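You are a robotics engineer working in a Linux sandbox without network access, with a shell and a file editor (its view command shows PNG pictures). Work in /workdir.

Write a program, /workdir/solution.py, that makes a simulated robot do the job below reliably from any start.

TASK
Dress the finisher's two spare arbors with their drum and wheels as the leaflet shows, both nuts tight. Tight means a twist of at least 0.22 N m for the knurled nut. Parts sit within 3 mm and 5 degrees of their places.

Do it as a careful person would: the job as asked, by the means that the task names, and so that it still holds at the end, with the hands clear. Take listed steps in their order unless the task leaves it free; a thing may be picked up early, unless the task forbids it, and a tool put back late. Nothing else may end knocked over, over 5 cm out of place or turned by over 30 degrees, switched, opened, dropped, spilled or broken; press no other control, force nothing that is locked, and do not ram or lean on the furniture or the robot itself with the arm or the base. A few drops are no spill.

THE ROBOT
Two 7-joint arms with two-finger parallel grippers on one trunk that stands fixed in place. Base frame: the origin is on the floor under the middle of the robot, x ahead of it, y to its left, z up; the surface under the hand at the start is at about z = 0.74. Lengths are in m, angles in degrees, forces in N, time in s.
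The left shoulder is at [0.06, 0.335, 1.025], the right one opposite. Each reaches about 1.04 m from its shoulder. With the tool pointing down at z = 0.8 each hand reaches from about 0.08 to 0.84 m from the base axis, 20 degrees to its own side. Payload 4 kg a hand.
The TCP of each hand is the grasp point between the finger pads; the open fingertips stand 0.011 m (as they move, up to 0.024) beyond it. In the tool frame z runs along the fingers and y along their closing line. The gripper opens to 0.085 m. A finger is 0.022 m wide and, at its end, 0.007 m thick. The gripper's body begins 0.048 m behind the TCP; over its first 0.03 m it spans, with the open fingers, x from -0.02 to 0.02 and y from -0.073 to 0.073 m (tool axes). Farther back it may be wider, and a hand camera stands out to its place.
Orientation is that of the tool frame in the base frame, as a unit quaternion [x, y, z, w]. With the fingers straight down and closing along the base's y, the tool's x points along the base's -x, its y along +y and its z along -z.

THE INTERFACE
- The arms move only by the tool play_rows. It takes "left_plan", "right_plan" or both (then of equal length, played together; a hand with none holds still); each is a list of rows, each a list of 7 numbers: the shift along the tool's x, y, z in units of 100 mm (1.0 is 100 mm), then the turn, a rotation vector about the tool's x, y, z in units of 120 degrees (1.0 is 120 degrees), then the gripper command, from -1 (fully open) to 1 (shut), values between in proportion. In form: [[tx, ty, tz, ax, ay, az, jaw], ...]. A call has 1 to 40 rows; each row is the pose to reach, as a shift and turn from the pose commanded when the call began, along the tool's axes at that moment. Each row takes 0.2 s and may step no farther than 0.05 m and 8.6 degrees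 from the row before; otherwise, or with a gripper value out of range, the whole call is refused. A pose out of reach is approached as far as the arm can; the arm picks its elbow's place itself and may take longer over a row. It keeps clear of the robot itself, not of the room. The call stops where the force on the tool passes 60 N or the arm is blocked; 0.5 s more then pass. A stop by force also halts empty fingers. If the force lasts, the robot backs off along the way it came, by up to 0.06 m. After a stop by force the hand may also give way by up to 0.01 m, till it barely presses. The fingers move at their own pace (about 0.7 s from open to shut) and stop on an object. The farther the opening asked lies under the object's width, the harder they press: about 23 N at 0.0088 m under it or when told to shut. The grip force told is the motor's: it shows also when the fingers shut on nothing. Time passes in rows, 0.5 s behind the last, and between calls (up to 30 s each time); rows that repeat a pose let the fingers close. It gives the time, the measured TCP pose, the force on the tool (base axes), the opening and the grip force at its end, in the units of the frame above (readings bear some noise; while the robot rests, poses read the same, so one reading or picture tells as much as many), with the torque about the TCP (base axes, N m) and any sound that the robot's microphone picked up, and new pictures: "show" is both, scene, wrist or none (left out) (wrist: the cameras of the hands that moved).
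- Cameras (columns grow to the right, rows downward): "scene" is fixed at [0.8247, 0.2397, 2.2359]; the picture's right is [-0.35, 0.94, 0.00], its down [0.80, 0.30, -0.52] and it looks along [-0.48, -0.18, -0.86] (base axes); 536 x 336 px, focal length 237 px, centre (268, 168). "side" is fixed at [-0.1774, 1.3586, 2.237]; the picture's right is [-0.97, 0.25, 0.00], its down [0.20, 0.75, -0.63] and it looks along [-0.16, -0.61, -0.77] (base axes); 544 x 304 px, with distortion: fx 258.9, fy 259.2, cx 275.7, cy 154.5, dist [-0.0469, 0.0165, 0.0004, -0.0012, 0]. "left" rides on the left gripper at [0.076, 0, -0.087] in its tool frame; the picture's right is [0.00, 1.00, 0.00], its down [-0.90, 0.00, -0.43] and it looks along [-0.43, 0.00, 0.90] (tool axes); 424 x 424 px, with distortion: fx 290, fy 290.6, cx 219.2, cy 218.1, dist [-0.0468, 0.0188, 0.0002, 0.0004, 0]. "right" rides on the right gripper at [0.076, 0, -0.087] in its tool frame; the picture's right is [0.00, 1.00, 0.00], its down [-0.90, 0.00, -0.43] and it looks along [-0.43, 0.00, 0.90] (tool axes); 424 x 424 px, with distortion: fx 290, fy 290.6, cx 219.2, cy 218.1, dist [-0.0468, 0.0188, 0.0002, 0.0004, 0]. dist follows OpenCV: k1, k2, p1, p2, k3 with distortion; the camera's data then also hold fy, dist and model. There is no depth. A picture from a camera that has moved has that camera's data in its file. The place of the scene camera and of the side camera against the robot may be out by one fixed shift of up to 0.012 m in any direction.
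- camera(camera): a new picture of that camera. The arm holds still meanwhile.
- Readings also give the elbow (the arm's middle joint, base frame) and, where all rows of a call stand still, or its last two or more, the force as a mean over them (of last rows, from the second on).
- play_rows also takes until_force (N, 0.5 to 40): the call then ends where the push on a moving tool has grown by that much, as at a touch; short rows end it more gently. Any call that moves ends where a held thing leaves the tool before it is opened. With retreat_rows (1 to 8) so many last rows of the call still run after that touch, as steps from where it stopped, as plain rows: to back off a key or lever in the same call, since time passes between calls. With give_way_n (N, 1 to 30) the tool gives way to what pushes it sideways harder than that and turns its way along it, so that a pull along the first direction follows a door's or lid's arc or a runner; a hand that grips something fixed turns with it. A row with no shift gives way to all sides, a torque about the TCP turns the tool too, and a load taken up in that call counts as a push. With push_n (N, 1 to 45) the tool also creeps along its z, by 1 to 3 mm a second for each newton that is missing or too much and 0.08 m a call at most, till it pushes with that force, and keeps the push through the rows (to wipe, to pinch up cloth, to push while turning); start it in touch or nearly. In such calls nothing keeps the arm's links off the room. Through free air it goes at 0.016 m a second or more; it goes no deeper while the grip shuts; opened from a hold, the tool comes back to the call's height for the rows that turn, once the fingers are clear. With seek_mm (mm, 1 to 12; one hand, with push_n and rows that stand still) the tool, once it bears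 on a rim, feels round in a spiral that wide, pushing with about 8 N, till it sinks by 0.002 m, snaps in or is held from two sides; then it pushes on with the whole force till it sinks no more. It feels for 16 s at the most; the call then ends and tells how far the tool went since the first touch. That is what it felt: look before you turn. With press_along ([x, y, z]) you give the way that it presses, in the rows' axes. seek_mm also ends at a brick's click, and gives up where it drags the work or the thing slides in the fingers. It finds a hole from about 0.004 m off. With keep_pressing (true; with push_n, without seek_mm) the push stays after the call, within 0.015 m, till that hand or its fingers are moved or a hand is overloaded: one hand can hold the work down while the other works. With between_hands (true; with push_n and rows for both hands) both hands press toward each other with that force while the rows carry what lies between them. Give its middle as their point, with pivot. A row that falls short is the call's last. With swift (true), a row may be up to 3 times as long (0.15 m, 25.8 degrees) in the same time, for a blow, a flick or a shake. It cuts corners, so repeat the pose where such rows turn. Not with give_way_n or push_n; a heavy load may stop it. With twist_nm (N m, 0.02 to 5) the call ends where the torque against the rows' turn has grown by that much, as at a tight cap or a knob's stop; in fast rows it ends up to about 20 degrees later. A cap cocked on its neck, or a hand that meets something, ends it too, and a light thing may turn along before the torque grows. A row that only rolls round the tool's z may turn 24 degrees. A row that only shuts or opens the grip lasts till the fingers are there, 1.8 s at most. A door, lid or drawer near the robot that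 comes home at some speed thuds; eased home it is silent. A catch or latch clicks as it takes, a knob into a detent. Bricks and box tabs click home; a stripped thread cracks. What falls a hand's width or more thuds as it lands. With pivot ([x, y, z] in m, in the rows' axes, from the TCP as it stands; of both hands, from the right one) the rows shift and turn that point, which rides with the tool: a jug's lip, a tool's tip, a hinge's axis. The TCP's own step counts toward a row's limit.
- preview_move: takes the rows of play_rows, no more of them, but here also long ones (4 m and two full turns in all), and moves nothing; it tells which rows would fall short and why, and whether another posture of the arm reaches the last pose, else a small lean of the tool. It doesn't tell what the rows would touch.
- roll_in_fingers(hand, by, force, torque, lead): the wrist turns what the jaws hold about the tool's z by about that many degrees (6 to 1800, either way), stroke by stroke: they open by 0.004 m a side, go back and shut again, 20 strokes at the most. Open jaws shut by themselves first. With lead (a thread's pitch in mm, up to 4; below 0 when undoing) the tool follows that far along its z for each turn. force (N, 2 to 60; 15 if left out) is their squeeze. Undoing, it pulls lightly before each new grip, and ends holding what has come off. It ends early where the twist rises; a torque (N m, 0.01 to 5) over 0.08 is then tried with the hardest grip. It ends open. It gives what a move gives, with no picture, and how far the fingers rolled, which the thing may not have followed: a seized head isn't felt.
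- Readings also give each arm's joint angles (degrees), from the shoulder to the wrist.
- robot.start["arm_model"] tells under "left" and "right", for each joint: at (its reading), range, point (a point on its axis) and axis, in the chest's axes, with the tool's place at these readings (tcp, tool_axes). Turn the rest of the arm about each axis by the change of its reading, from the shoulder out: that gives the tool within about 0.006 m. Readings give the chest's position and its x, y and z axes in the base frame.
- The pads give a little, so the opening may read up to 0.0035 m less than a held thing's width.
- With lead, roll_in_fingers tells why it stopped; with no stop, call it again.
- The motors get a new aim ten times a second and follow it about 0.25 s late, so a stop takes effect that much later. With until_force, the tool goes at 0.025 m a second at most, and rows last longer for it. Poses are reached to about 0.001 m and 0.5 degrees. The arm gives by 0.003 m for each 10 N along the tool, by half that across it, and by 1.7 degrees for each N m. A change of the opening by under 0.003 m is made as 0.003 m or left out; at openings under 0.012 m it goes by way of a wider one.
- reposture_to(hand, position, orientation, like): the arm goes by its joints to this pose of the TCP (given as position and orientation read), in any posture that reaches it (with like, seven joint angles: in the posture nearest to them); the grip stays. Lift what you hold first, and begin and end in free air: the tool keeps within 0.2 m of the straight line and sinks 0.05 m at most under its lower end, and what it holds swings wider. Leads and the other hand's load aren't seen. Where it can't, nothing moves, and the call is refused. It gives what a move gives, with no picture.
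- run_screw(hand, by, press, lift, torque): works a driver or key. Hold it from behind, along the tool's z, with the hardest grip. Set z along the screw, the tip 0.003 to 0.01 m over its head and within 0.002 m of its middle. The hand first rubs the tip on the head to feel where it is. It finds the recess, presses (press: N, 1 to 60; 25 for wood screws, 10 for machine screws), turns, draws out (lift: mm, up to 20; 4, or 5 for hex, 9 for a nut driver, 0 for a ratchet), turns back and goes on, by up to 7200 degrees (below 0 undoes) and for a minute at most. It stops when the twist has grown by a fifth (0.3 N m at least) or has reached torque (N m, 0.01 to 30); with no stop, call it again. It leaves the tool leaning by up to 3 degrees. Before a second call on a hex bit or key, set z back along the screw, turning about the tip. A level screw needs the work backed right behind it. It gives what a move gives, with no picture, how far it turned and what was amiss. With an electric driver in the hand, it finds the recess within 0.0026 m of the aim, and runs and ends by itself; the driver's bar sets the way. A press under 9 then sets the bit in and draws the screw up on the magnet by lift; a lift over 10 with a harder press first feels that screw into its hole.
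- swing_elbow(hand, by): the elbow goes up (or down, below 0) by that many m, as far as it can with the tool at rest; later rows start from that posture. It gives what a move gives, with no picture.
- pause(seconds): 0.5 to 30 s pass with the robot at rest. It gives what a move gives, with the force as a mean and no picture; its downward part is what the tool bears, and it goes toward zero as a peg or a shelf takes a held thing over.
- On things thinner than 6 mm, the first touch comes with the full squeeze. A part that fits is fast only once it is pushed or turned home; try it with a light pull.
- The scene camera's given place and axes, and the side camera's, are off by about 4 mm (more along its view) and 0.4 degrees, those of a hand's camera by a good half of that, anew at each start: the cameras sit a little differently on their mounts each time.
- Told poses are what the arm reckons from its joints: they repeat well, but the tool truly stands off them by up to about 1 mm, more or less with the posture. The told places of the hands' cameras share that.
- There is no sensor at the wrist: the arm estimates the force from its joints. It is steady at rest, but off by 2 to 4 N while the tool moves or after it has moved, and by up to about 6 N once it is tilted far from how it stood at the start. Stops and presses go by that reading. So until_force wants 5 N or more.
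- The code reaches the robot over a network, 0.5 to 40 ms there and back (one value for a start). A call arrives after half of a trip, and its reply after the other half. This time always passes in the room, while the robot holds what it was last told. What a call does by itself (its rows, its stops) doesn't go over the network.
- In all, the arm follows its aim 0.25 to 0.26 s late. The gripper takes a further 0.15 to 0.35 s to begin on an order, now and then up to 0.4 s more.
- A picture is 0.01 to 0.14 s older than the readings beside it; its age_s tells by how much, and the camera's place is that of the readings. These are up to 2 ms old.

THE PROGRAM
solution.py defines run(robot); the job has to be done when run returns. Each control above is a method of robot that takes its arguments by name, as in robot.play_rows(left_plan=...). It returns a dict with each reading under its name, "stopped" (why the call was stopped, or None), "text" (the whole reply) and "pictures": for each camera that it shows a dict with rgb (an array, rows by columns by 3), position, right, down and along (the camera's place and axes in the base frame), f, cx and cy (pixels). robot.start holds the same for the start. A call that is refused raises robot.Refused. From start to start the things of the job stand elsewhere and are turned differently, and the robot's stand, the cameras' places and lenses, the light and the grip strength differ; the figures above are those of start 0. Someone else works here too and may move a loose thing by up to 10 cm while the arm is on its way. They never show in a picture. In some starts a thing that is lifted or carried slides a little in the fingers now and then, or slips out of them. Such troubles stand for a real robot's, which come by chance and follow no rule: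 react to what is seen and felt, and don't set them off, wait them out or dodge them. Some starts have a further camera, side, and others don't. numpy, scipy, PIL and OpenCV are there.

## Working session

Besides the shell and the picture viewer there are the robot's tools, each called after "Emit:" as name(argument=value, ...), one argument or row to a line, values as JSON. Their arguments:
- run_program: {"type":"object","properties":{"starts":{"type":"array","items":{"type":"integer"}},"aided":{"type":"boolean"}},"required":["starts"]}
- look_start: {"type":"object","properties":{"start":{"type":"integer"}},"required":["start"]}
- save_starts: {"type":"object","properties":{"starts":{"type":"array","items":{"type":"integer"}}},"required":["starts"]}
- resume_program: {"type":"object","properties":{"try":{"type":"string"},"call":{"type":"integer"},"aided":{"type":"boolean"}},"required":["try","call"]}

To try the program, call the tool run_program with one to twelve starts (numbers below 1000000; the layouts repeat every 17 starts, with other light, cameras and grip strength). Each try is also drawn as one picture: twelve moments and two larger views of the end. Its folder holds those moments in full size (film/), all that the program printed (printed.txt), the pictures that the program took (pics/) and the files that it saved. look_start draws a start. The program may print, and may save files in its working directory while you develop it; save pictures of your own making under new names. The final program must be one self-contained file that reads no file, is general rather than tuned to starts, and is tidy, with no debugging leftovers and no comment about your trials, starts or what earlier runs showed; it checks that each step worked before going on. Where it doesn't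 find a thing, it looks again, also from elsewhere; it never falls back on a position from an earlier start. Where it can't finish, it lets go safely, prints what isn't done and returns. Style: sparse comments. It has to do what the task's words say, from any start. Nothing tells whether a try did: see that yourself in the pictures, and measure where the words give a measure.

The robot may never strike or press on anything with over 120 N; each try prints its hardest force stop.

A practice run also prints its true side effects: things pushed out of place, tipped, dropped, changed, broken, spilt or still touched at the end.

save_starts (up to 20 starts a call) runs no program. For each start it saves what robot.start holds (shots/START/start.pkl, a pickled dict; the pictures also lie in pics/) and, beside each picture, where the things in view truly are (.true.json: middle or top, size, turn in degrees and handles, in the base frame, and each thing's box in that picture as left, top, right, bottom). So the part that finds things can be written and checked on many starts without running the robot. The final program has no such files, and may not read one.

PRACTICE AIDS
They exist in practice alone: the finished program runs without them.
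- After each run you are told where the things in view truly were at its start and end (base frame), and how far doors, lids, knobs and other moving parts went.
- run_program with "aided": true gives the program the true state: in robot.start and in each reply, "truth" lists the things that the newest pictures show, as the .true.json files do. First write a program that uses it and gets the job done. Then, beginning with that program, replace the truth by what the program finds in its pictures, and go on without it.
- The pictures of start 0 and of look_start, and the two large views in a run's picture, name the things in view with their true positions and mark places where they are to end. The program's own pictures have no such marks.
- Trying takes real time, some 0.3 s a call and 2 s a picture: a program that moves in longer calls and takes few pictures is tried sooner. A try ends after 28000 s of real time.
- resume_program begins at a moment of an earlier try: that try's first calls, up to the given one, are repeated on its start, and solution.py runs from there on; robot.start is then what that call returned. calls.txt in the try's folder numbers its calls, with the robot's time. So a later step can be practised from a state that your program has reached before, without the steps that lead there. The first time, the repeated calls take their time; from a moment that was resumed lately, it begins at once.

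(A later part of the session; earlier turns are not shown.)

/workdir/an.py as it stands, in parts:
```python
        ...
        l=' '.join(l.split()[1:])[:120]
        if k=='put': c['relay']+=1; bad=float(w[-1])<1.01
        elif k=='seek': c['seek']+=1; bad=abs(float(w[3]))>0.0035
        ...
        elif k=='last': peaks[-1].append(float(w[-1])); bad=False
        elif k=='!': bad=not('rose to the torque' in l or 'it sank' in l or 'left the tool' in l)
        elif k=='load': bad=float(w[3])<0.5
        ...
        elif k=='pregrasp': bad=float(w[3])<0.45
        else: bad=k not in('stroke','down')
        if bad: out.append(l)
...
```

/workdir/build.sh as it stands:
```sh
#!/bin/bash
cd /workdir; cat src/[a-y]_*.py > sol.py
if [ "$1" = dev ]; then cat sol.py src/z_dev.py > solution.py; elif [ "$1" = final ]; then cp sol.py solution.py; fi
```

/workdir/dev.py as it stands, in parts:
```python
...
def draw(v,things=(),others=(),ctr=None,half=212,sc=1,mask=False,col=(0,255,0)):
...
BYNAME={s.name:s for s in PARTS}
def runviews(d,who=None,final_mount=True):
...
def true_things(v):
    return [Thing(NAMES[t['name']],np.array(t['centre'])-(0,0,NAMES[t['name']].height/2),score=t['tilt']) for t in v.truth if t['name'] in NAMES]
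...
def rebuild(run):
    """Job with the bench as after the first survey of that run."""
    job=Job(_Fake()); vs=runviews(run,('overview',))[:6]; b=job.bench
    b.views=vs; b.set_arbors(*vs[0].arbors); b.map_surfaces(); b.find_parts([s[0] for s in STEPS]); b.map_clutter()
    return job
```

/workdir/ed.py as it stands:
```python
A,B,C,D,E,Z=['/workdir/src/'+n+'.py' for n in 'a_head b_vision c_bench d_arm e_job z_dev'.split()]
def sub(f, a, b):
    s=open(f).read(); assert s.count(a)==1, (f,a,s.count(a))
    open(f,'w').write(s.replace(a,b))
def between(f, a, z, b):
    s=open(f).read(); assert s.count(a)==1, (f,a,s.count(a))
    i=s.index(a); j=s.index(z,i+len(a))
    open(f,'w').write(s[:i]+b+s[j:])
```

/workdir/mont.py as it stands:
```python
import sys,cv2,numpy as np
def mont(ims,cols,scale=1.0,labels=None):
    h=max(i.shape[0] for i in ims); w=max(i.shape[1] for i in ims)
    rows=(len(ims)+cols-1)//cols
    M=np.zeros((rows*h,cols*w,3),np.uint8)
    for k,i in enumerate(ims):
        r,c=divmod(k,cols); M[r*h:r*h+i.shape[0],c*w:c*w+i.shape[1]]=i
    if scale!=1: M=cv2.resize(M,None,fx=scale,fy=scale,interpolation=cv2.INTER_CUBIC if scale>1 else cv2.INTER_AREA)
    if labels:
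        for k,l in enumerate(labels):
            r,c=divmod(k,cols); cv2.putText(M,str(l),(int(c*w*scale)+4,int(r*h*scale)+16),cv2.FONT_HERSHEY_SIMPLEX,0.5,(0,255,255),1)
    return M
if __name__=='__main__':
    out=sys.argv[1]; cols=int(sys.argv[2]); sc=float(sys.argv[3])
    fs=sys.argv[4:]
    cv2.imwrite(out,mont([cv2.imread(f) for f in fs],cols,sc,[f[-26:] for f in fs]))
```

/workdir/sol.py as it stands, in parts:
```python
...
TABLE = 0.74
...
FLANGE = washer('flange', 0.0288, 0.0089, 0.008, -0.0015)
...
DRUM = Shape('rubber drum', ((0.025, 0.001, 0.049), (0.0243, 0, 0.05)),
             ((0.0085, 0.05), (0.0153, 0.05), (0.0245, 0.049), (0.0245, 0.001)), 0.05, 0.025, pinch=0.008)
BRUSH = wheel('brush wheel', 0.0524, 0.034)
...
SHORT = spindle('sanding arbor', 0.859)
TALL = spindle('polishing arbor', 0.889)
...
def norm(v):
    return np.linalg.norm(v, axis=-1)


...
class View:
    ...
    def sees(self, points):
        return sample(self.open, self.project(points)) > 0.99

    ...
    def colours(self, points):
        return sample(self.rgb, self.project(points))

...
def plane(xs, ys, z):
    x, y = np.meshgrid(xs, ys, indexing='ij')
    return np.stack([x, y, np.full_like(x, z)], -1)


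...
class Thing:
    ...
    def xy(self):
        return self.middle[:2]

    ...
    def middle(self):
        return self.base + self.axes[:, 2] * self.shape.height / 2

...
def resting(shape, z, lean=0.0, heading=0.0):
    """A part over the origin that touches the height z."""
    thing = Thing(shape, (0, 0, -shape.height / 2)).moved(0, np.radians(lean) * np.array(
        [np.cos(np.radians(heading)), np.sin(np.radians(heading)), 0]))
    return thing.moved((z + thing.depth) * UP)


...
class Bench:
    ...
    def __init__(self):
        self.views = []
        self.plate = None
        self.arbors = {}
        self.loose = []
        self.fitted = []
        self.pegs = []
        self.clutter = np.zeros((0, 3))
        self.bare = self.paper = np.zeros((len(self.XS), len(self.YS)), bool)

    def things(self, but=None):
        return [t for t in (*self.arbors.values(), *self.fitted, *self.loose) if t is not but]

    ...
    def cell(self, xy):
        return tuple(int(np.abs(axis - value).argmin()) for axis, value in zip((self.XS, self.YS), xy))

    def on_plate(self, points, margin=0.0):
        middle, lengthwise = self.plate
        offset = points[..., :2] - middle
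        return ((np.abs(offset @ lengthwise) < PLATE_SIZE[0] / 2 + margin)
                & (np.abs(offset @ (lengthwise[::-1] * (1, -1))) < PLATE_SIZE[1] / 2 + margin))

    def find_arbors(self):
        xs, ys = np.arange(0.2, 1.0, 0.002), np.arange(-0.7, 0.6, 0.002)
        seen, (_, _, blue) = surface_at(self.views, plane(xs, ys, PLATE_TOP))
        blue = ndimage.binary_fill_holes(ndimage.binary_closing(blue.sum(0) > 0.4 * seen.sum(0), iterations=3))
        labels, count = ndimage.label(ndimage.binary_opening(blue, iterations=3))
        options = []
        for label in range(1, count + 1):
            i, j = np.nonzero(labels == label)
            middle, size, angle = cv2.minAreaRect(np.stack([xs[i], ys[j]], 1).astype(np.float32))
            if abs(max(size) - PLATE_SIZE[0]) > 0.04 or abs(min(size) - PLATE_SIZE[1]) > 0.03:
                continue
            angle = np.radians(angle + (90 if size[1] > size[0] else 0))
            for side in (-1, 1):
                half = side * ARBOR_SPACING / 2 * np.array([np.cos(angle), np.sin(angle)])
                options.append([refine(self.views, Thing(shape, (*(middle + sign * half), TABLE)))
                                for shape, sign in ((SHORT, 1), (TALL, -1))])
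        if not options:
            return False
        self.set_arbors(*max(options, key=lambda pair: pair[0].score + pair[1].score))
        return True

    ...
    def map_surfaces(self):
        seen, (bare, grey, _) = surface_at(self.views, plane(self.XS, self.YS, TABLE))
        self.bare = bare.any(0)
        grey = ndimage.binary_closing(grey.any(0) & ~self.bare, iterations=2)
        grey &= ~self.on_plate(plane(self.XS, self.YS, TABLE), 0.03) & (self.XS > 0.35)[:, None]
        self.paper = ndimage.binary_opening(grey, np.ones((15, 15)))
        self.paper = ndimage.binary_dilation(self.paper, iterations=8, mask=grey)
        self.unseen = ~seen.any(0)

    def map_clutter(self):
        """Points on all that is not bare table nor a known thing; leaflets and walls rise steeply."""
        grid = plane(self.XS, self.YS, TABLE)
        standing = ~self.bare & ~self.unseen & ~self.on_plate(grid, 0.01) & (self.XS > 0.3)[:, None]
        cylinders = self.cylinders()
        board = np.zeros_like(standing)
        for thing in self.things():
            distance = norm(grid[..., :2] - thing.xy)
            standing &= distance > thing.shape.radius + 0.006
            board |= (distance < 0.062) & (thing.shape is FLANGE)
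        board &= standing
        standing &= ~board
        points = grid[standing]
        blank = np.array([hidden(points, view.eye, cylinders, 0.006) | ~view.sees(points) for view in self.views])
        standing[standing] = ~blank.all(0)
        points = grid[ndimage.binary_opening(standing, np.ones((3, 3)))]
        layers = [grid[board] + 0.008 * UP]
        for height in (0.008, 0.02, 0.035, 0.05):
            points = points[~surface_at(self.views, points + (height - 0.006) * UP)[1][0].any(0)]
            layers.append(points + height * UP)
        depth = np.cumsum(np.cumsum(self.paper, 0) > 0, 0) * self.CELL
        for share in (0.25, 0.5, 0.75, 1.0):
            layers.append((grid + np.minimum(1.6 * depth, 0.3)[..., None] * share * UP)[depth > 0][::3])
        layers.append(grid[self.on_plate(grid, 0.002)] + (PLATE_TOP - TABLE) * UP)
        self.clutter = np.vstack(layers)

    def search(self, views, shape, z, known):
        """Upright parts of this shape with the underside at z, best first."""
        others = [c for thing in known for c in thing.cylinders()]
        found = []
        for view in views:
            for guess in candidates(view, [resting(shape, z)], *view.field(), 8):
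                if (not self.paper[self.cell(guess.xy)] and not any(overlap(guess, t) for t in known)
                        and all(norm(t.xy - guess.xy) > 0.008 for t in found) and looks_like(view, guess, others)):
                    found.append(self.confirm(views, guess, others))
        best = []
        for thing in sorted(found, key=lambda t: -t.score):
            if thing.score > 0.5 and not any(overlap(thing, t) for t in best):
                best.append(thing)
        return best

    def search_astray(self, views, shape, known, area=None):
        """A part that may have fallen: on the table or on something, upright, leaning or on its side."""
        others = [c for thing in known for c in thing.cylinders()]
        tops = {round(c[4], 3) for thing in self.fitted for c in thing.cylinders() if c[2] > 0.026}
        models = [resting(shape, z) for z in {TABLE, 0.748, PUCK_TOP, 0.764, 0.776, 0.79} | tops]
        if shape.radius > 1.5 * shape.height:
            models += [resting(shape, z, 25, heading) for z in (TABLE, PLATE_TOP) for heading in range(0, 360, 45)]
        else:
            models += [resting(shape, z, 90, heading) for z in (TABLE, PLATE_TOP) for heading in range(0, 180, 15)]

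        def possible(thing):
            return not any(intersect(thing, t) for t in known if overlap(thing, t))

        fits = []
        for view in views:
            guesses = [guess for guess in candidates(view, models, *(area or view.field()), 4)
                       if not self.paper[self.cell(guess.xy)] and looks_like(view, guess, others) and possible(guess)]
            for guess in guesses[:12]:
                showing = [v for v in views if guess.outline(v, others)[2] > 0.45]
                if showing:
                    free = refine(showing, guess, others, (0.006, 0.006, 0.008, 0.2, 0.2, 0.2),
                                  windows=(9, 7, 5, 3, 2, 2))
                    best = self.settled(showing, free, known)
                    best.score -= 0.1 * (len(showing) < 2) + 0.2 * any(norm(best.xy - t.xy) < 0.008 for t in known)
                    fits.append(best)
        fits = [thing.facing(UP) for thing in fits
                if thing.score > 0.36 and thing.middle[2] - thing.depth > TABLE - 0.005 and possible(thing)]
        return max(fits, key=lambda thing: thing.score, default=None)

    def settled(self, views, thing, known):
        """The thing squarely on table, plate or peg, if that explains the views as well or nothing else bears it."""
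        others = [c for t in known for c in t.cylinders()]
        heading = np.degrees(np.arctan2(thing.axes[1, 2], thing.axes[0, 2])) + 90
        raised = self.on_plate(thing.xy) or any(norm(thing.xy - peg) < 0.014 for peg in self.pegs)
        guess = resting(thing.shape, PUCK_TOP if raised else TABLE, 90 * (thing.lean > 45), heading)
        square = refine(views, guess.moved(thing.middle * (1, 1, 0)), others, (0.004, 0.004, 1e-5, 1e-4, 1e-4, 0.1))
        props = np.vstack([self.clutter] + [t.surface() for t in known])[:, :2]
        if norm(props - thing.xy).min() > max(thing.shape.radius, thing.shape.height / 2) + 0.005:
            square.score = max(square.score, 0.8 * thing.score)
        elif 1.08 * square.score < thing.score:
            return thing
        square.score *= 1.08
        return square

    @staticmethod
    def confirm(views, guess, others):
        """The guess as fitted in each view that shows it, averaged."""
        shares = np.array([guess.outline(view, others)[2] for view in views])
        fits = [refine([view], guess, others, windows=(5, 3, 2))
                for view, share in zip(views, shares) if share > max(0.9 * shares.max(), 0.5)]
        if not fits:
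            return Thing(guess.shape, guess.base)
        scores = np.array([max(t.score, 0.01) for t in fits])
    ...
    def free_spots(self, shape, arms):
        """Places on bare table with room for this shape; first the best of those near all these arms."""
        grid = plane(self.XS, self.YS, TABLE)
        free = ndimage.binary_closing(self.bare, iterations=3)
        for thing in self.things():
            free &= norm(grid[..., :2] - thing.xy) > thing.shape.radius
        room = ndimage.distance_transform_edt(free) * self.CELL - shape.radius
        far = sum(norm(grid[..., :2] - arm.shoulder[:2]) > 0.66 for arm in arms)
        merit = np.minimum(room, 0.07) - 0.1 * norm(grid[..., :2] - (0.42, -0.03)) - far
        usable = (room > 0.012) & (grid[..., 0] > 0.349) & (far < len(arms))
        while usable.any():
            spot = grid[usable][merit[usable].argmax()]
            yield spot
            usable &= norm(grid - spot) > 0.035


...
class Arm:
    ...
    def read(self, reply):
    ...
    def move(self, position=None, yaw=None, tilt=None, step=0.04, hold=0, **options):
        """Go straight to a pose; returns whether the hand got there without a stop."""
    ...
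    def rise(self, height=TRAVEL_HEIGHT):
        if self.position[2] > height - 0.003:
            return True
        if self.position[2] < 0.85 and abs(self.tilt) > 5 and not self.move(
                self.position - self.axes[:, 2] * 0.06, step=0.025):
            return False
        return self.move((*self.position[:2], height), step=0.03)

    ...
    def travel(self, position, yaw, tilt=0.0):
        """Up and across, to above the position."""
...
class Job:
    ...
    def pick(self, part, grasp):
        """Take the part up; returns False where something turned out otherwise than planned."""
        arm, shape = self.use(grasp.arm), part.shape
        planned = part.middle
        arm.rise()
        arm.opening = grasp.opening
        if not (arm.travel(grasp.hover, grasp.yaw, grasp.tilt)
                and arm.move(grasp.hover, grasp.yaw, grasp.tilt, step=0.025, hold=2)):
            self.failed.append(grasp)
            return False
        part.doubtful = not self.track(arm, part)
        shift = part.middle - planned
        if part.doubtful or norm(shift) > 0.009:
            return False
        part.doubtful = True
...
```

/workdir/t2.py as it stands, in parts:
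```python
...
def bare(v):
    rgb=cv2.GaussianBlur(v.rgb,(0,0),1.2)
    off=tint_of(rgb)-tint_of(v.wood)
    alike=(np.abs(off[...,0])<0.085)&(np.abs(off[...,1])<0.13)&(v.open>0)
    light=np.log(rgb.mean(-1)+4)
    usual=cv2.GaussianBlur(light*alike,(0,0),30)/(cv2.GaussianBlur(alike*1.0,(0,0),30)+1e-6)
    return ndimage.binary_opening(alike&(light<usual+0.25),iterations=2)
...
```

```bash
cd /workdir && python - <<'EOF'
s=open('an.py').read()
s=s.replace("bad=float(w[-1])<1.01","bad=abs(float(w[-1]))>13")
s=s.replace("or 'left the tool' in l)","or 'left the tool' in l or 'torque grew' in l or \"None {'heard': 'thud'}\" in l)")
s=s.replace("bad=k not in('stroke','down')","bad=k not in('stroke','down','coarse')")
open('an.py','w').write(s)
EOF
python an.py 033_start43 70 | cut -c1-140
```

```text
== 033_start43 {'relay': 2, 'seek': 0} roll [] peak []
   #53 FAULT flange [0.6 -0.0] 0.2 0
   #54 LOST flange [0.5946 -0.0342 0.9406]
   #65 hunt flange [0.6481 -0.1090 0.7536] 30 0.78 err 0.8 -0.6 0.0 tilt 151
   #65 fetch flange [0.6481 -0.1090 0.7536] 30 right -229 0 -0.0033
   #75 put down [0.4150 -0.0350 0.7400] 10 25
   #87 hunt flange [0.4181 -0.0311 0.7400] 0 1.02 err 0.1 0.9 0.0 tilt 180
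   #151 FAULT drum [0.4 -0.0] 0.08 -52
   #152 LOST drum [0.4201 -0.0300 0.8195]
   #165 hunt drum [0.3784 0.0040 0.7650] 90 0.53 err -1.0 0.2 -0.0 tilt 90
   #165 fetch drum [0.4257 0.0203 0.7650] 90 left 197 25 0.0155
   #187 put down [0.5950 0.2800 0.7400] 90 -55
   #206 hunt drum [0.5938 0.2697 0.7400] 0 0.46 err 0.8 -5.3 -8.0 tilt 143
   #210 track None
   #220 hunt drum [0.5935 0.2707 0.7400] 0 0.47 err 0.5 -4.3 -8.0 tilt 143
   #223 track None
   #233 hunt drum [0.5941 0.2693 0.7400] 0 0.45 err 1.1 -5.7 -8.0 tilt 143
   #237 track None
   #247 hunt drum [0.5935 0.2701 0.7400] 0 0.46 err 0.5 -4.9 -8.0 tilt 143
   #250 track None
   #260 hunt drum [0.5690 0.2709 0.7650] 90 0.43 err 1.0 -4.5 -8.0 tilt 143
   #260 fetch drum [0.5690 0.2709 0.7650] 90 left 183 25 0.0127
   #261 ! play None {'left hand out of reach, approached as fa': 'row 16 (row 16: joint 6 at its end (1 is at the shoulder)
   #264 ! play None {'left hand out of reach, approached as fa': 'row 1 (row 1: joint 6 at its end (1 is at the shoulder); 
   #264 fetch drum [0.5690 0.2709 0.7650] 90 left 183 12 0.0119
   #267 track None
   #277 hunt drum [0.5942 0.2691 0.7400] 0 0.45 err 1.2 -5.9 -8.0 tilt 143
   #280 track None
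   #290 hunt drum [0.5934 0.2699 0.7400] 0 0.47 err 0.4 -5.1 -8.0 tilt 143
   #293 track None
   #303 hunt drum [0.5934 0.2700 0.7400] 0 0.46 err 0.4 -5.0 -8.0 tilt 143
   #306 track None
   #316 hunt drum [0.5944 0.2690 0.7400] 0 0.43 err 1.4 -6.0 -8.0 tilt 143
   #319 track None
   #329 hunt drum [0.5937 0.2699 0.7400] 0 0.46 err 0.7 -5.1 -8.0 tilt 143
   #332 track None
   #342 hunt drum [0.5936 0.2697 0.7400] 0 0.46 err 0.6 -5.3 -8.0 tilt 143
   #345 track None
   #355 hunt drum [0.5937 0.2694 0.7400] 0 0.44 err 0.7 -5.6 -8.0 tilt 143
   #358 track None
   #368 hunt drum [0.5948 0.2685 0.7400] 0 0.44 err 1.8 -6.5 -8.0 tilt 143
   #371 track None
   #381 hunt drum [0.5941 0.2694 0.7400] 0 0.45 err 1.1 -5.6 -8.0 tilt 143
   #384 track None
   #394 hunt drum [0.5936 0.2695 0.7400] 0 0.45 err 0.6 -5.5 -8.0 tilt 143
   #397 track None
   #407 hunt drum [0.5690 0.2706 0.7650] 90 0.43 err 0.9 -4.8 -8.0 tilt 143
   #407 fetch drum [0.5690 0.2706 0.7650] 90 left 183 12 0.0121
   #410 track None
   #420 hunt drum [0.5933 0.2699 0.7400] 0 0.46 err 0.3 -5.1 -8.0 tilt 143
   #423 track None
   #433 hunt drum [0.5934 0.2700 0.7400] 0 0.45 err 0.4 -5.0 -8.0 tilt 143
   #436 track None
   #446 hunt drum [0.5943 0.2692 0.7400] 0 0.45 err 1.3 -5.8 -8.0 tilt 143
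   #449 track None
   #459 hunt drum [0.5938 0.2692 0.7400] 0 0.46 err 0.8 -5.8 -8.0 tilt 143
   #462 track None
   #472 hunt drum [0.5934 0.2700 0.7400] 0 0.48 err 0.4 -5.0 -8.0 tilt 143
   #475 track None
```

View /workdir/runs/033_start43/film.png

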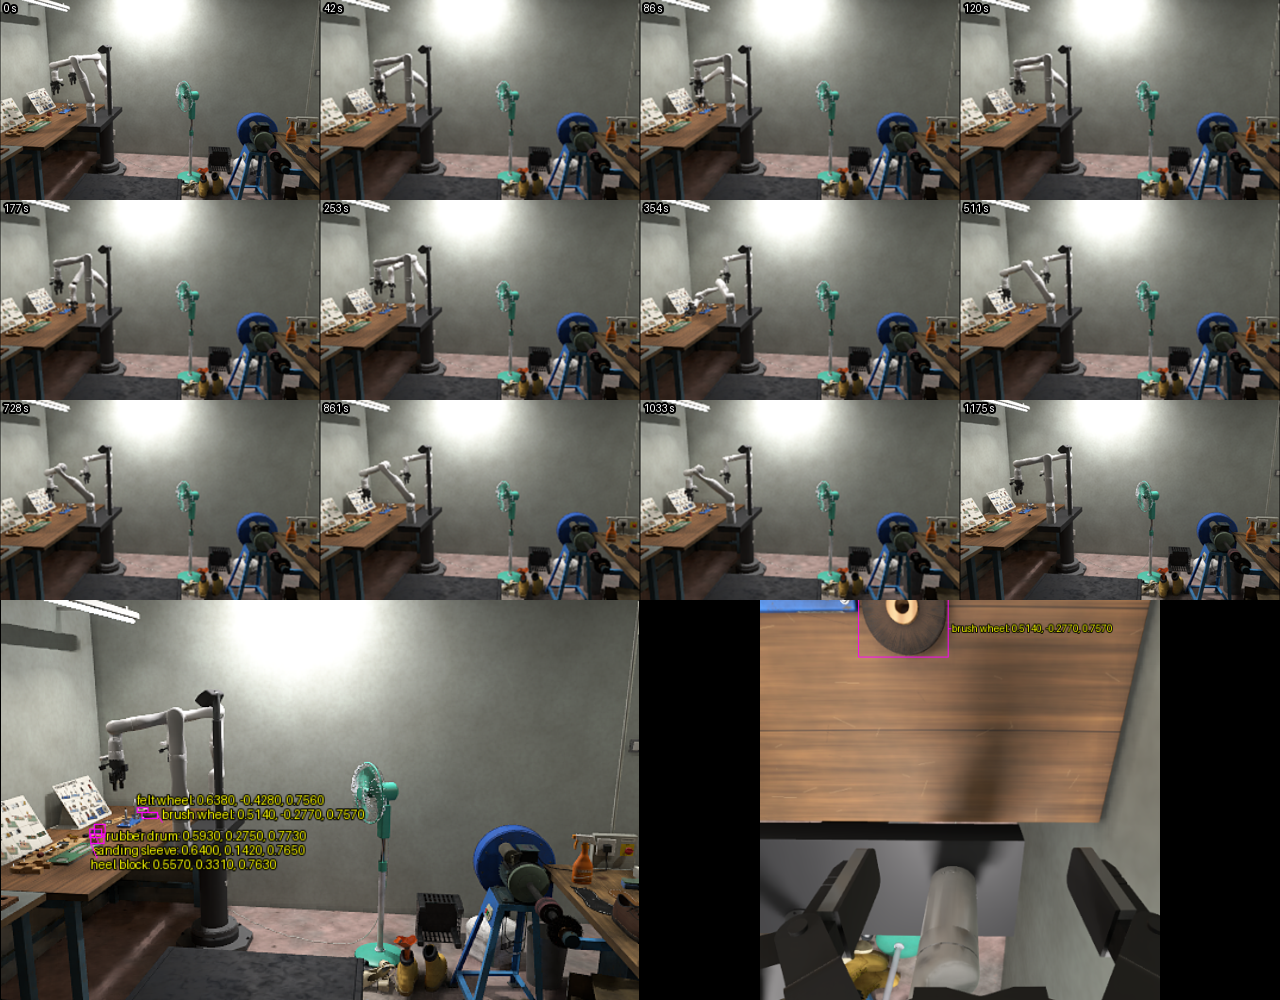

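```bash
cd /workdir && cat > t14.py <<'EOF'
from dev import *
import sys
ims=[]
for run in sys.argv[1:]:
    job=rebuild(run); b=job.bench
    xs,ys=np.arange(0.95,0.2,-0.002),np.arange(0.65,-0.65,-0.002)
    g=plane(xs,ys,TABLE)
    acc=np.zeros(g.shape); w=np.zeros(g.shape[:2])
    for v in b.views:
        d=norm(g[...,:2]-v.eye[:2]); k=v.sees(g)*(-d+1>w)
        acc[k]=v.colours(g)[k]; w[k]=(1-d)[k]
    im=acc[...,::-1].clip(0,255).astype(np.uint8)
    i=np.round((xs-b.XS[0])/b.CELL).astype(int); j=np.round((ys-b.YS[0])/b.CELL).astype(int)
    m=im.copy(); k=~b.bare[np.ix_(i,j)]; m[k]=m[k]*0.5+np.array((0,0,127))
    ims.append(np.hstack([im,m]))
cv2.imwrite('v/map.png',np.vstack(ims))
EOF
python t14.py 033_start43 033_start48
```

```text
(no output)
```

View /workdir/v/map.png

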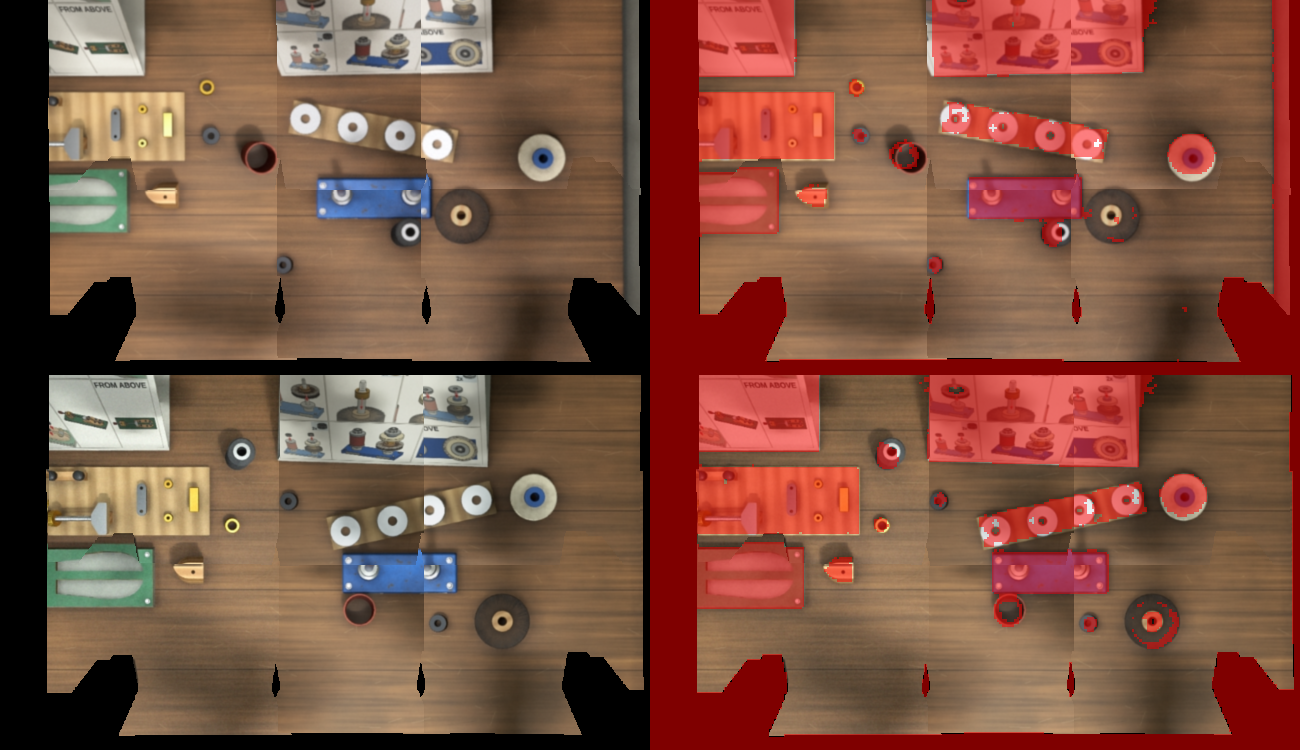

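```bash
cd /workdir && head -50 t12.py; python an.py 033_start4[0128] 40 | cut -c1-125 | grep -v "LOST\|FAULT"
```

```text
from dev import *
import sys
V={
'old':DRUM,
'A':Shape('rubber drum', ((0.025, 0.003, 0.047), (0.0222, 0, 0.05)), ((0.0085, 0.05), (0.0153, 0.05), (0.025, 0.047), (0.025, 0.003),(0.0222,0.05),(0.0222,0)), 0.05, 0.025),
'B':Shape('rubber drum', ((0.025, 0.002, 0.048), (0.023, 0, 0.05)), ((0.0085, 0.05), (0.0153, 0.05), (0.025, 0.048), (0.025, 0.002),(0.023,0.05),(0.023,0)), 0.05, 0.025),
'C':Shape('rubber drum', ((0.025, 0.001, 0.049), (0.0243, 0, 0.05)), ((0.0085, 0.05), (0.0153, 0.05), (0.0245, 0.049), (0.0245, 0.001)), 0.05, 0.025),
'D':Shape('rubber drum', ((0.025, 0.003, 0.047), (0.0243, 0.0, 0.05)), ((0.0085, 0.05), (0.0153, 0.05), (0.0243, 0.0495), (0.0243, 0.0005)), 0.05, 0.025),
}
ly=[]
for run,n0 in (('028_start41',187),('028_start38',180),('028_start40',357)):
    vs=[v for v in runviews(run,('hunt','track')) if n0-4<=v.r['n']<=n0+5]
    ly.append(([v for v in vs if v.r['who']=='hunt'],[v for v in vs if v.r['who']=='track'][-1]))
up=[]
for run in ('019_start42','019_start44','019_start46','019_start48'):
    for v in runviews(run,('overview','track','pick','inspect_load')):
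        T=[x for x in v.truth if x['name']=='rubber drum']
        if T and v.r['n']<200 and (v.r['who']=='overview' or norm(np.array(T[0]['centre'][:2])-v.r['position'][:2])<0.008 and (v.load is None or v.load.shape is DRUM)):
            t=Thing(DRUM,np.array(T[0]['centre'])-(0,0,0.025))
            if t.outline(v)[2]>0.6: up.append((v,t.base))
for k,S in V.items():
    print(k,end=' lying ')
    for h,t in ly:
        T=[x for x in t.truth if x['name']=='rubber drum'][0]
        for vv in (h,[t]):
            print('/'.join('%.2f'%max(refine(vv,resting(S,TABLE,90,hd+d).moved((*T['centre'][:2],0)),(),(0.004,0.004,1e-5,1e-4,1e-4,0.1)).score for d in (-10,0,10)) for hd in (90,0)),end=' ')
    for who in ('overview','track','pick','inspect_load'):
        r=[(refine([v],Thing(S,b)),b) for v,b in up if v.r['who']==who]
        print('|',who[:4],'%.2f %.2f e%.1f'%(np.mean([f.score for f,b in r]),np.min([f.score for f,b in r]),1000*np.mean([norm(f.base-b) for f,b in r])),end=' ')
    print()
== 033_start40 {'relay': 6, 'seek': 0} roll ['268', '276'] peak [0.44, 0.1]
   #65 hunt flange [0.7512 -0.1925 0.7476] 13 0.68 err 1.0 0.5 1.5 tilt 167
   #65 fetch flange [0.7512 -0.1925 0.7476] 13 right -178 0 0.0032
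   #190 hunt drum [0.4414 0.0727 0.7650] 90 0.52
   #190 fetch drum [0.4414 0.0727 0.7650] 90 right -181 25 0.0217
   #201 put down [0.3950 0.1250 0.7400] 100 -55
   #215 hunt drum [0.3983 0.1242 0.7400] 0 0.8
   #270 hunt sleeve [0.4343 0.1183 0.7679] 90 0.65
   #270 fetch sleeve [0.4343 0.1183 0.7679] 90 right -197 25 0.0735
   #282 put down [0.3850 0.1300 0.7400] 100 -55
   #297 hunt sleeve [0.3889 0.1285 0.7400] 0 0.78
   #379 hunt spacer [0.4656 -0.2331 0.7539] 90 0.49
   #379 fetch spacer [0.4656 -0.2331 0.7539] 90 left 36 -12 0.0106
   #391 put down [0.6800 0.2200 0.7400] 90 -55
   #406 hunt spacer [0.6763 0.2052 0.7400] 0 1
   #473 hunt felt [0.4204 0.1681 0.7400] 0 1
   #568 hunt nut [0.4658 0.0484 0.7400] 0 0.81 err -0.2 -0.6 -0.1 tilt 0
== 033_start41 {'relay': 10, 'seek': 0} roll ['268', '278'] peak [0.03, -0.07]
   #81 hunt flange [0.5650 0.1304 0.7471] 15 0.76 err -0.1 -0.6 -1.0 tilt 164
   #81 fetch flange [0.5650 0.1304 0.7471] 15 right -87 0 0.0216
   #92 put down [0.4150 -0.0350 0.7400] 50 -15
   #104 hunt flange [0.4162 -0.0346 0.7400] 0 1 err 0.2 -0.6 0.0 tilt 180
   #184 hunt drum [0.3901 -0.0661 0.7650] 90 0.63 err -0.9 -0.7 0.0 tilt 90
   #184 fetch drum [0.4401 -0.0674 0.7650] 90 right -183 25 0.0118
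   #195 put down [0.3850 0.2200 0.7400] 70 -55
   #214 hunt drum [0.3898 0.2163 0.7400] 0 0.84
   #268 hunt sleeve [0.4756 0.1082 0.7679] 90 0.6 err 0.1 -0.3 0.9 tilt 90
   #268 fetch sleeve [0.4426 0.0711 0.7679] 90 left 228 25 0.0518
   #289 put down [0.5950 0.2200 0.7400] 100 -55
   #297 hunt sleeve [0.4485 0.0573 0.7400] 0 0.8 err 1.5 0.3 -0.2 tilt 0
   #339 hunt brush [0.5057 -0.3896 0.7400] 0 0.89 err -0.3 0.4 0.0 tilt 0
   #346 pregrasp -0.01 [-0.6 0.5 0.0]
   #351 hunt brush [0.4616 -0.3135 0.7400] 0 0.91 err -0.4 0.5 0.0 tilt 0
   #410 hunt spacer [0.3635 -0.0194 0.7539] 90 0.58 err -0.5 -0.0 0.9 tilt 90
   #410 fetch spacer [0.3515 -0.0266 0.7539] 90 left 210 25 0.0613
   #422 put down [0.6550 0.2250 0.7400] 70 -55
   #436 hunt spacer [0.6548 0.2211 0.7400] 0 0.98 err 1.8 0.1 -0.0 tilt 0
   #502 hunt felt [0.4253 0.0418 0.7400] 0 1.02 err 0.3 -0.2 0.0 tilt 0
   #641 hunt nut [0.4485 0.1102 0.7568] 90 0.6 err 0.3 -0.4 0.8 tilt 90
   #641 fetch nut [0.4485 0.1102 0.7568] 90 left 150 25 0.0229
   #654 put down [0.7050 0.2050 0.7400] 80 -55
   #668 hunt nut [0.7043 0.2042 0.7400] 0 0.79 err 0.3 0.2 -0.1 tilt 0
== 033_start42 {'relay': 5, 'seek': 0} roll ['541', '268'] peak [0.08, 0.03]
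   #63 hunt flange [0.6871 -0.0965 0.7444] 8 0.95 err 0.5 -1.4 -0.6 tilt 10
   #63 fetch flange [0.6871 -0.0965 0.7444] 8 right -189 0 0.0133
   #174 hunt drum None err 11.4 -25.1 9.5 tilt 90
   #200 hunt drum None err -142.2 189.6 -0.0 tilt 90
   #225 hunt drum [0.3773 -0.2278 0.7650] 90 0.46 err 0.2 -1.9 0.0 tilt 90
   #225 fetch drum [0.3773 -0.2278 0.7650] 90 right -98 25 0.0287
   #237 put down [0.4000 0.0900 0.7400] 100 -55
   #252 hunt drum [0.4034 0.0885 0.7400] 0 0.82 err 0.4 -0.5 0.0 tilt 0
   #307 hunt sleeve [0.3718 0.1276 0.7679] 90 0.64 err 0.2 -0.6 0.9 tilt 90
   #307 fetch sleeve [0.4186 0.1111 0.7679] 90 left 157 25 1
   #319 put down [0.4200 -0.1550 0.7400] -70 -55
   #338 hunt sleeve [0.4233 -0.1489 0.7400] 0 0.73 err 0.3 -0.9 -0.2 tilt 180
   #417 hunt spacer [0.4114 -0.2702 0.7400] 0 0.99 err 0.4 -1.2 0.0 tilt 0
   #424 pregrasp 0.02 [-1.3 -0.2 0.0]
   #429 hunt spacer [0.4667 -0.3379 0.7400] 0 0.92 err -0.3 0.1 0.0 tilt 0
   #474 hunt felt [0.4160 0.1451 0.7400] 0 1 err 0.0 -0.9 0.0 tilt 0
   #591 hunt nut [0.4938 -0.0359 0.7400] 0 0.79 err -0.2 -0.9 -0.1 tilt 0
== 033_start48 {'relay': 8, 'seek': 0} roll ['900', '304', '288'] peak [None, 0.13, 0.13]
   #64 hunt flange [0.5927 -0.0857 0.7591] 41 0.68 err 0.3 0.2 -0.9 tilt 42
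   #64 fetch flange [0.5927 -0.0857 0.7591] 41 right -185 12 0.0051
   #77 put down [0.3800 0.0100 0.7400] -50 -28
   #91 hunt flange [0.3816 0.0098 0.7400] 0 1.02 err 0.6 -0.2 0.0 tilt 0
   #178 hunt drum [0.3324 -0.1239 0.7400] 0 0.85 err 0.4 0.1 0.0 tilt 0
   #237 hunt sleeve [0.4536 0.0177 0.7679] 90 0.67 err -0.3 0.2 -0.1 tilt 90
   #237 fetch sleeve [0.4536 0.0177 0.7679] 90 right -26 25 0.1231
   #246 pregrasp 0.39 [-0.3 -0.6 0.0]
   #251 put down [0.4050 0.0900 0.7400] 100 -55
   #263 ! play None {'right hand out of reach, approached as f': "row 20 (row 20: the arm would meet the robot's body; shor
   #266 hunt sleeve [0.4077 0.0885 0.7400] 0 0.83 err 0.7 -0.5 -0.2 tilt 0
   #355 hunt spacer [0.3985 -0.0842 0.7539] 90 0.51 err -0.2 -0.3 0.9 tilt 90
   #355 fetch spacer [0.3891 -0.0945 0.7539] 90 right -134 25 0.0353
   #367 put down [0.4900 0.0800 0.7400] -70 -55
   #375 ! play None {'right hand out of reach, approached as f': "row 4 (row 4: the arm would meet the robot's body; short 
   #377 ! play None {'right hand out of reach, approached as f': "row 1 (row 1: the arm would meet the robot's body; short 
   #383 hunt spacer [0.4877 0.0815 0.7400] 0 0.99 err 0.7 0.5 0.0 tilt 0
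   #432 hunt felt [0.4746 0.0292 0.7400] 0 1.01 err 0.6 0.2 0.0 tilt 0
   #534 hunt nut [0.4236 -0.0693 0.7400] 0 0.81 err -0.4 -0.3 -0.1 tilt 180
   #570 turn over
   #585 put down [0.4750 0.0800 0.7400] -70 -55
   #592 ! play None {'right hand out of reach, approached as f': "row 1 (row 1: the arm would meet the robot's body; short 
   #593 ! play None {'right hand out of reach, approached as f': "row 1 (row 1: the arm would meet the robot's body; short 
   #593 put down [0.5150 0.0550 0.7400] -70 -55
   #614 hunt nut [0.5102 0.0628 0.7568] 90 0.57 err 0.2 0.4 0.8 tilt 90
   #614 fetch nut [0.5102 0.0628 0.7568] 90 left 149 25 0.0206
   #617 ! play None {'left hand out of reach, approached as fa': 'row 12 (row 12: joint 6 at its end (1 is at the shoulder)
   #619 ! play None {'left hand out of reach, approached as fa': 'row 9 (row 9: joint 6 at its end (1 is at the shoulder); 
```

```bash
cd /workdir && cat > e2.py <<'EOF'
from ed import *
sub(C, """        free = ndimage.binary_closing(self.bare, iterations=3)
        for thing in self.things():
""", """        free = self.free.copy()
        for thing in self.things():
""")
sub(C, "        self.bare = self.paper = np.zeros(", "        self.bare = self.free = self.paper = self.unseen = np.zeros(")
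sub(C, """        board = np.zeros_like(standing)
        for thing in self.things():
            distance = norm(grid[..., :2] - thing.xy)
""", """        board, taken = np.zeros_like(standing), ~self.bare
        for thing in self.things():
            distance = norm(grid[..., :2] - thing.xy)
            taken &= (distance > thing.shape.radius + 0.015) | (thing.shape in (FLANGE, SHORT, TALL))
""")
sub(C, """        board &= standing
""", """        self.free = ~ndimage.binary_dilation(ndimage.binary_opening(taken, np.ones((2, 2))), iterations=2)
        board &= standing
""")
sub(C, """for heading in range(0, 180, 15)]
""", """for heading in range(0, 180, 15)]
            models += [resting(shape, TABLE, 40, heading) for heading in range(0, 360, 45)]
""")
between(C, "        if norm(props - thing.xy).min() >", "    @staticmethod", """        propped = norm(props - thing.xy).min() < max(thing.shape.radius, thing.shape.height / 2) + 0.008
        if thing.score > square.score * (1.08 if propped else 1.5):
            return thing
        square.score = max(1.08 * square.score, 0.85 * thing.score)
        return square

""")
sub(C, "if that explains the views as well or nothing else bears it", "unless the views clearly tell otherwise")
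sub(D, "        return self.move((*self.position[:2], height), step=0.03)", "        return self.move((*self.position[:2], height), tilt=min(self.tilt, 0), step=0.03)")
sub(E, "arm.travel(grasp.hover, grasp.yaw, grasp.tilt)", "arm.travel(grasp.hover, grasp.yaw, min(grasp.tilt, 0))")
EOF
python e2.py && ./build.sh && cat > t15.py <<'EOF'
"""replay hunts offline: t15.py RUN..."""
from dev import *
import sys,re
from multiprocessing import Pool
def groups(run):
    vs=runviews(run,('hunt',)); G=[]
    L={int(m[1]):m[2] for m in re.finditer(r'#(\d+) hunt ([a-z ]+?) (?:\[|None)',open(glob.glob(f'runs/{run}*')[0]+'/log.txt').read())}
    cur=[]
    for v in vs:
        cur.append(v)
        if v.r['n'] in L: G.append((BYNAME[L[v.r['n']]],cur)); cur=[]
    return G
def one(run):
    out=[]; job=rebuild(run); b=job.bench; last=None
    for shape,vs in groups(run):
        T={}
        for v in vs:
            for t in true_things(v): T[(t.shape.name,*(t.xy*50).round())]=t
        eye=(vs[0].tool[0][:2]+vs[1].tool[0][:2])/2+(0.06,0)
        mine=[t for t in T.values() if t.shape is shape and not(min(norm(t.xy-a.xy) for a in b.arbors.values())<0.004) and not any(norm(t.xy-p)<0.006 for p in b.pegs)]
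        if not mine: continue
        tr=min(mine,key=lambda t:norm(t.xy-eye))
        if last is not None and norm(tr.middle-last)<0.001: continue
        last=tr.middle
        rest=[t for t in T.values() if t is not tr and norm(t.middle-tr.middle)>0.003]
        b.fitted=[t for t in rest if min(norm(t.xy-a.xy) for a in b.arbors.values())<0.004]
        b.loose=[t for t in rest if t not in b.fitted]
        t0=time.process_time()
        f=b.search_astray(vs[:2],shape,b.things(),(eye,0.19)); s1=f and f.score
        e1=f and norm(f.middle-tr.middle)*1000
        if f and len(vs)>2: f=b.search_astray(vs,shape,b.things(),(f.xy,0.02))
        lean=min(tr.score,180-tr.score)
        bad=not f or norm(f.middle-tr.middle)>0.003 or abs(f.lean-lean)>6
        if bad or '-a' in sys.argv: out.append('%s %s #%d %s n%d true %s lean %d | '%('BAD' if bad else 'ok ',run,vs[-1].r['n'],shape.name,len(vs),tr.middle.round(3),lean)+('None' if not f else 's %.2f/%.2f err %.0f/%s lean %.0f'%(s1,f.score,e1,((f.middle-tr.middle)*1000).round(1),f.lean))+' %.0fs'%(time.process_time()-t0))
        else: out.append(None)
    return out
if __name__=='__main__':
    cv2.setNumThreads(1)
    runs=[os.path.basename(d) for a in sys.argv[1:] if a!='-a' for d in sorted(glob.glob(f'runs/{a}*'))]
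    R=sum(Pool(os.cpu_count()).map(one,runs,1),[])
    print('\n'.join(r for r in R if r)); print(len(R),'hunts')
EOF
nproc; OMP_NUM_THREADS=1 OPENBLAS_NUM_THREADS=1 timeout 560 python t15.py 033 029_start38 028
```

```text
2
BAD 033_start42 #174 rubber drum n4 true [ 0.379 -0.201  0.765] lean 90 | None 10s
59 hunts
```

```bash
cd /workdir && grep -n "#1[5-9][0-9] \|#2[0-2][0-9] " runs/033_start42/log.txt | cut -c1-130; cat > t16.py <<'EOF'
from dev import *
vs=[v for v in runviews('033_start42',('hunt',)) if 160<v.r['n']<=174]
ims=[]
for v in vs:
    T=[t for t in true_things(v) if t.shape is DRUM]
    print(v.r['n'],v.tool[0].round(3),[t.middle for t in T])
    ims.append(draw(v,[],sc=0.9))
cv2.imwrite('v/a.png',np.hstack(ims))
EOF
python t16.py
```

```text
28:  269 #156 FAULT rubber drum [0.4 -0.2] 0.08 -52
29:  270 #157 LOST rubber drum [0.3957 -0.2101 0.8194]
30:  289 #168 coarse [0.2253 -0.0633 0.7650] 90 0.64
31:  310 #174 hunt rubber drum None err 11.4 -25.1 9.5 tilt 90
32:  368 #194 coarse [0.2584 0.0293 0.7650] 90 0.55
33:  388 #200 hunt rubber drum None err -142.2 189.6 -0.0 tilt 90
34:  450 #220 coarse [0.3817 -0.1743 0.7650] 90 0.43
35:  468 #225 hunt rubber drum [0.3773 -0.2278 0.7650] 90 0.46 err 0.2 -1.9 0.0 tilt 90
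36:  468 #225 fetch rubber drum [0.3773 -0.2278 0.7650] 90 right -98 25 0.0287
37:  484 #229 track 0.7 [-0.2 1.6 0.0]
166 [ 0.33  -0.286  0.97 ] [array([ 0.379, -0.201,  0.765])]
168 [ 0.331 -0.166  0.97 ] [array([ 0.379, -0.201,  0.765])]
171 [ 0.3   -0.046  0.96 ] [array([ 0.379, -0.201,  0.765])]
174 [ 0.3  -0.09  0.96] [array([ 0.379, -0.201,  0.765])]
```

View /workdir/v/a.png

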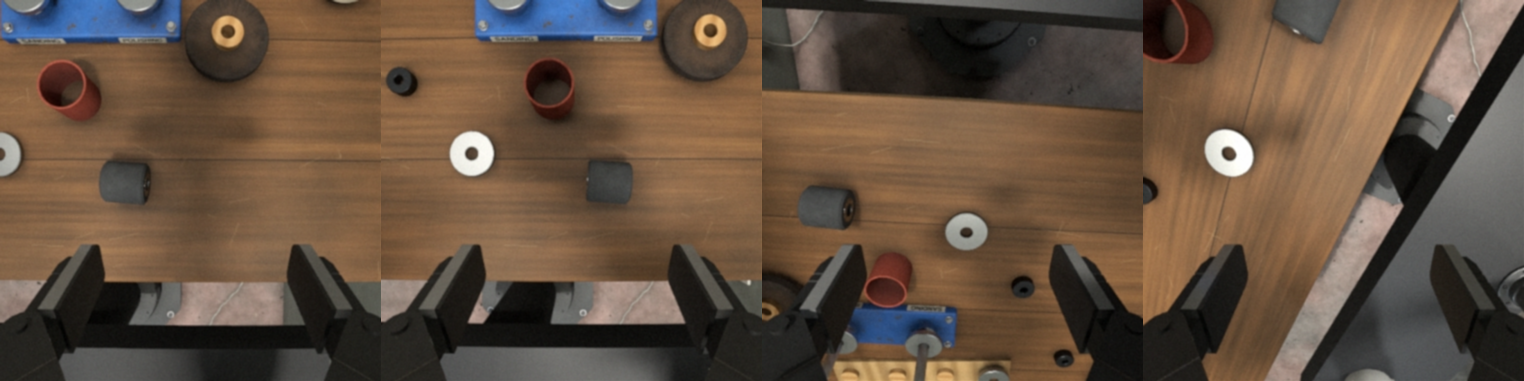

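```bash
cd /workdir && cat > e2.py <<'EOF'
from ed import *
sub(C, """        self.unseen = ~seen.any(0)
""", """        self.unseen = ~seen.any(0)
        self.front = self.XS[np.argmax(self.bare.sum(1) > 0.5 * seen.any(0).sum(1) + 10)]
""")
sub(C, """        self.plate = None
""", """        self.plate = self.front = None
""")
sub(C, """    def find_arbors(self):""", """    def on_top(self, xy):
        \"\"\"Whether a place is on the bench, and not on a leaflet with its pictures of the parts.\"\"\"
        return xy[0] > self.front and not self.paper[self.cell(xy)]

    def find_arbors(self):""")
sub(C, "if (not self.paper[self.cell(guess.xy)] and not any(", "if (self.on_top(guess.xy) and not any(")
sub(C, "if not self.paper[self.cell(guess.xy)] and looks_like", "if self.on_top(guess.xy) and looks_like")
sub(C, "(self.XS > 0.3)[:, None]", "(self.XS > self.front + 0.03)[:, None]")
sub(C, """        grey = ndimage.binary_closing(grey.any(0) & ~self.bare, iterations=2)
        grey &= ~self.on_plate(plane(self.XS, self.YS, TABLE), 0.03) & (self.XS > 0.35)[:, None]
        self.paper = ndimage.binary_opening(grey, np.ones((15, 15)))
        self.paper = ndimage.binary_dilation(self.paper, iterations=8, mask=grey)
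        self.unseen = ~seen.any(0)
        self.front = self.XS[np.argmax(self.bare.sum(1) > 0.5 * seen.any(0).sum(1) + 10)]
""", """        self.unseen = ~seen.any(0)
        self.front = self.XS[np.argmax(self.bare.sum(1) > 0.5 * seen.any(0).sum(1) + 10)]
        grey = ndimage.binary_closing(grey.any(0) & ~self.bare, iterations=2)
        grey &= ~self.on_plate(plane(self.XS, self.YS, TABLE), 0.03) & (self.XS > self.front + 0.05)[:, None]
        self.paper = ndimage.binary_opening(grey, np.ones((15, 15)))
        self.paper = ndimage.binary_dilation(self.paper, iterations=8, mask=grey)
""")
EOF
python e2.py && ./build.sh && cat > t14.py <<'EOF'
from dev import *
import sys
ims=[]
for run in sys.argv[1:]:
    job=rebuild(run); b=job.bench
    print(run,'front %.3f'%b.front,b.plate[0].round(3),len(b.loose),next(b.free_spots(FLANGE,job.arms)),next(b.free_spots(BRUSH,job.arms)))
    xs,ys=np.arange(0.95,0.2,-0.003),np.arange(0.65,-0.65,-0.003)
    g=plane(xs,ys,TABLE)
    acc=np.zeros(g.shape); w=np.zeros(g.shape[:2])
    for v in b.views:
        d=norm(g[...,:2]-v.eye[:2]); k=v.sees(g)*(-d+1>w)
        acc[k]=v.colours(g)[k]; w[k]=(1-d)[k]
    im=acc[...,::-1].clip(0,255).astype(np.uint8)
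    i=np.round((xs-b.XS[0])/b.CELL).astype(int); j=np.round((ys-b.YS[0])/b.CELL).astype(int)
    m=im.copy(); k=~b.free[np.ix_(i,j)]; m[k]=m[k]*0.5+np.array((0,0,127))
    ims.append(m)
cv2.imwrite('v/map.png',np.vstack([np.hstack(ims[i:i+3]) for i in range(0,len(ims),3)]))
EOF
python t14.py 019_start4{1,2,3,4,5,6,7,8,9} 019_start50 016_start39 016_start40; OMP_NUM_THREADS=1 python t15.py 033_start42
```

```text
019_start41 front 0.220 [ 0.555 -0.1  ] 10 [ 0.405 -0.035  0.74 ] [ 0.37  -0.055  0.74 ]
019_start42 front 0.255 [ 0.605 -0.15 ] 11 [ 0.415 -0.03   0.74 ] [ 0.38 -0.03  0.74]
019_start43 front 0.230 [ 0.555 -0.1  ] 11 [ 0.405 -0.035  0.74 ] [ 0.375 -0.05   0.74 ]
019_start44 front 0.230 [ 0.555 -0.1  ] 11 [ 0.355 -0.06   0.74 ] [ 0.35 -0.06  0.74]
019_start45 front 0.240 [ 0.554 -0.099] 11 [ 0.405 -0.04   0.74 ] [ 0.38 -0.05  0.74]
019_start46 front 0.220 [ 0.556 -0.1  ] 11 [ 0.35  -0.075  0.74 ] [ 0.35  -0.075  0.74 ]
019_start47 front 0.255 [ 0.605 -0.1  ] 11 [ 0.42 -0.06  0.74] [ 0.395 -0.07   0.74 ]
019_start48 front 0.235 [ 0.555 -0.15 ] 11 [ 0.365 -0.015  0.74 ] [0.485 0.095 0.74 ]
019_start49 front 0.220 [ 0.555 -0.1  ] 11 [ 0.405 -0.03   0.74 ] [ 0.38  -0.035  0.74 ]
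019_start50 front 0.220 [ 0.556 -0.2  ] 11 [ 0.415 -0.04   0.74 ] [ 0.39 -0.06  0.74]
016_start39 front 0.235 [ 0.555 -0.15 ] 11 [ 0.35  -0.075  0.74 ] [0.415 0.215 0.74 ]
016_start40 front 0.220 [ 0.555 -0.1  ] 11 [ 0.35  -0.075  0.74 ] [0.385 0.225 0.74 ]

9 hunts
```

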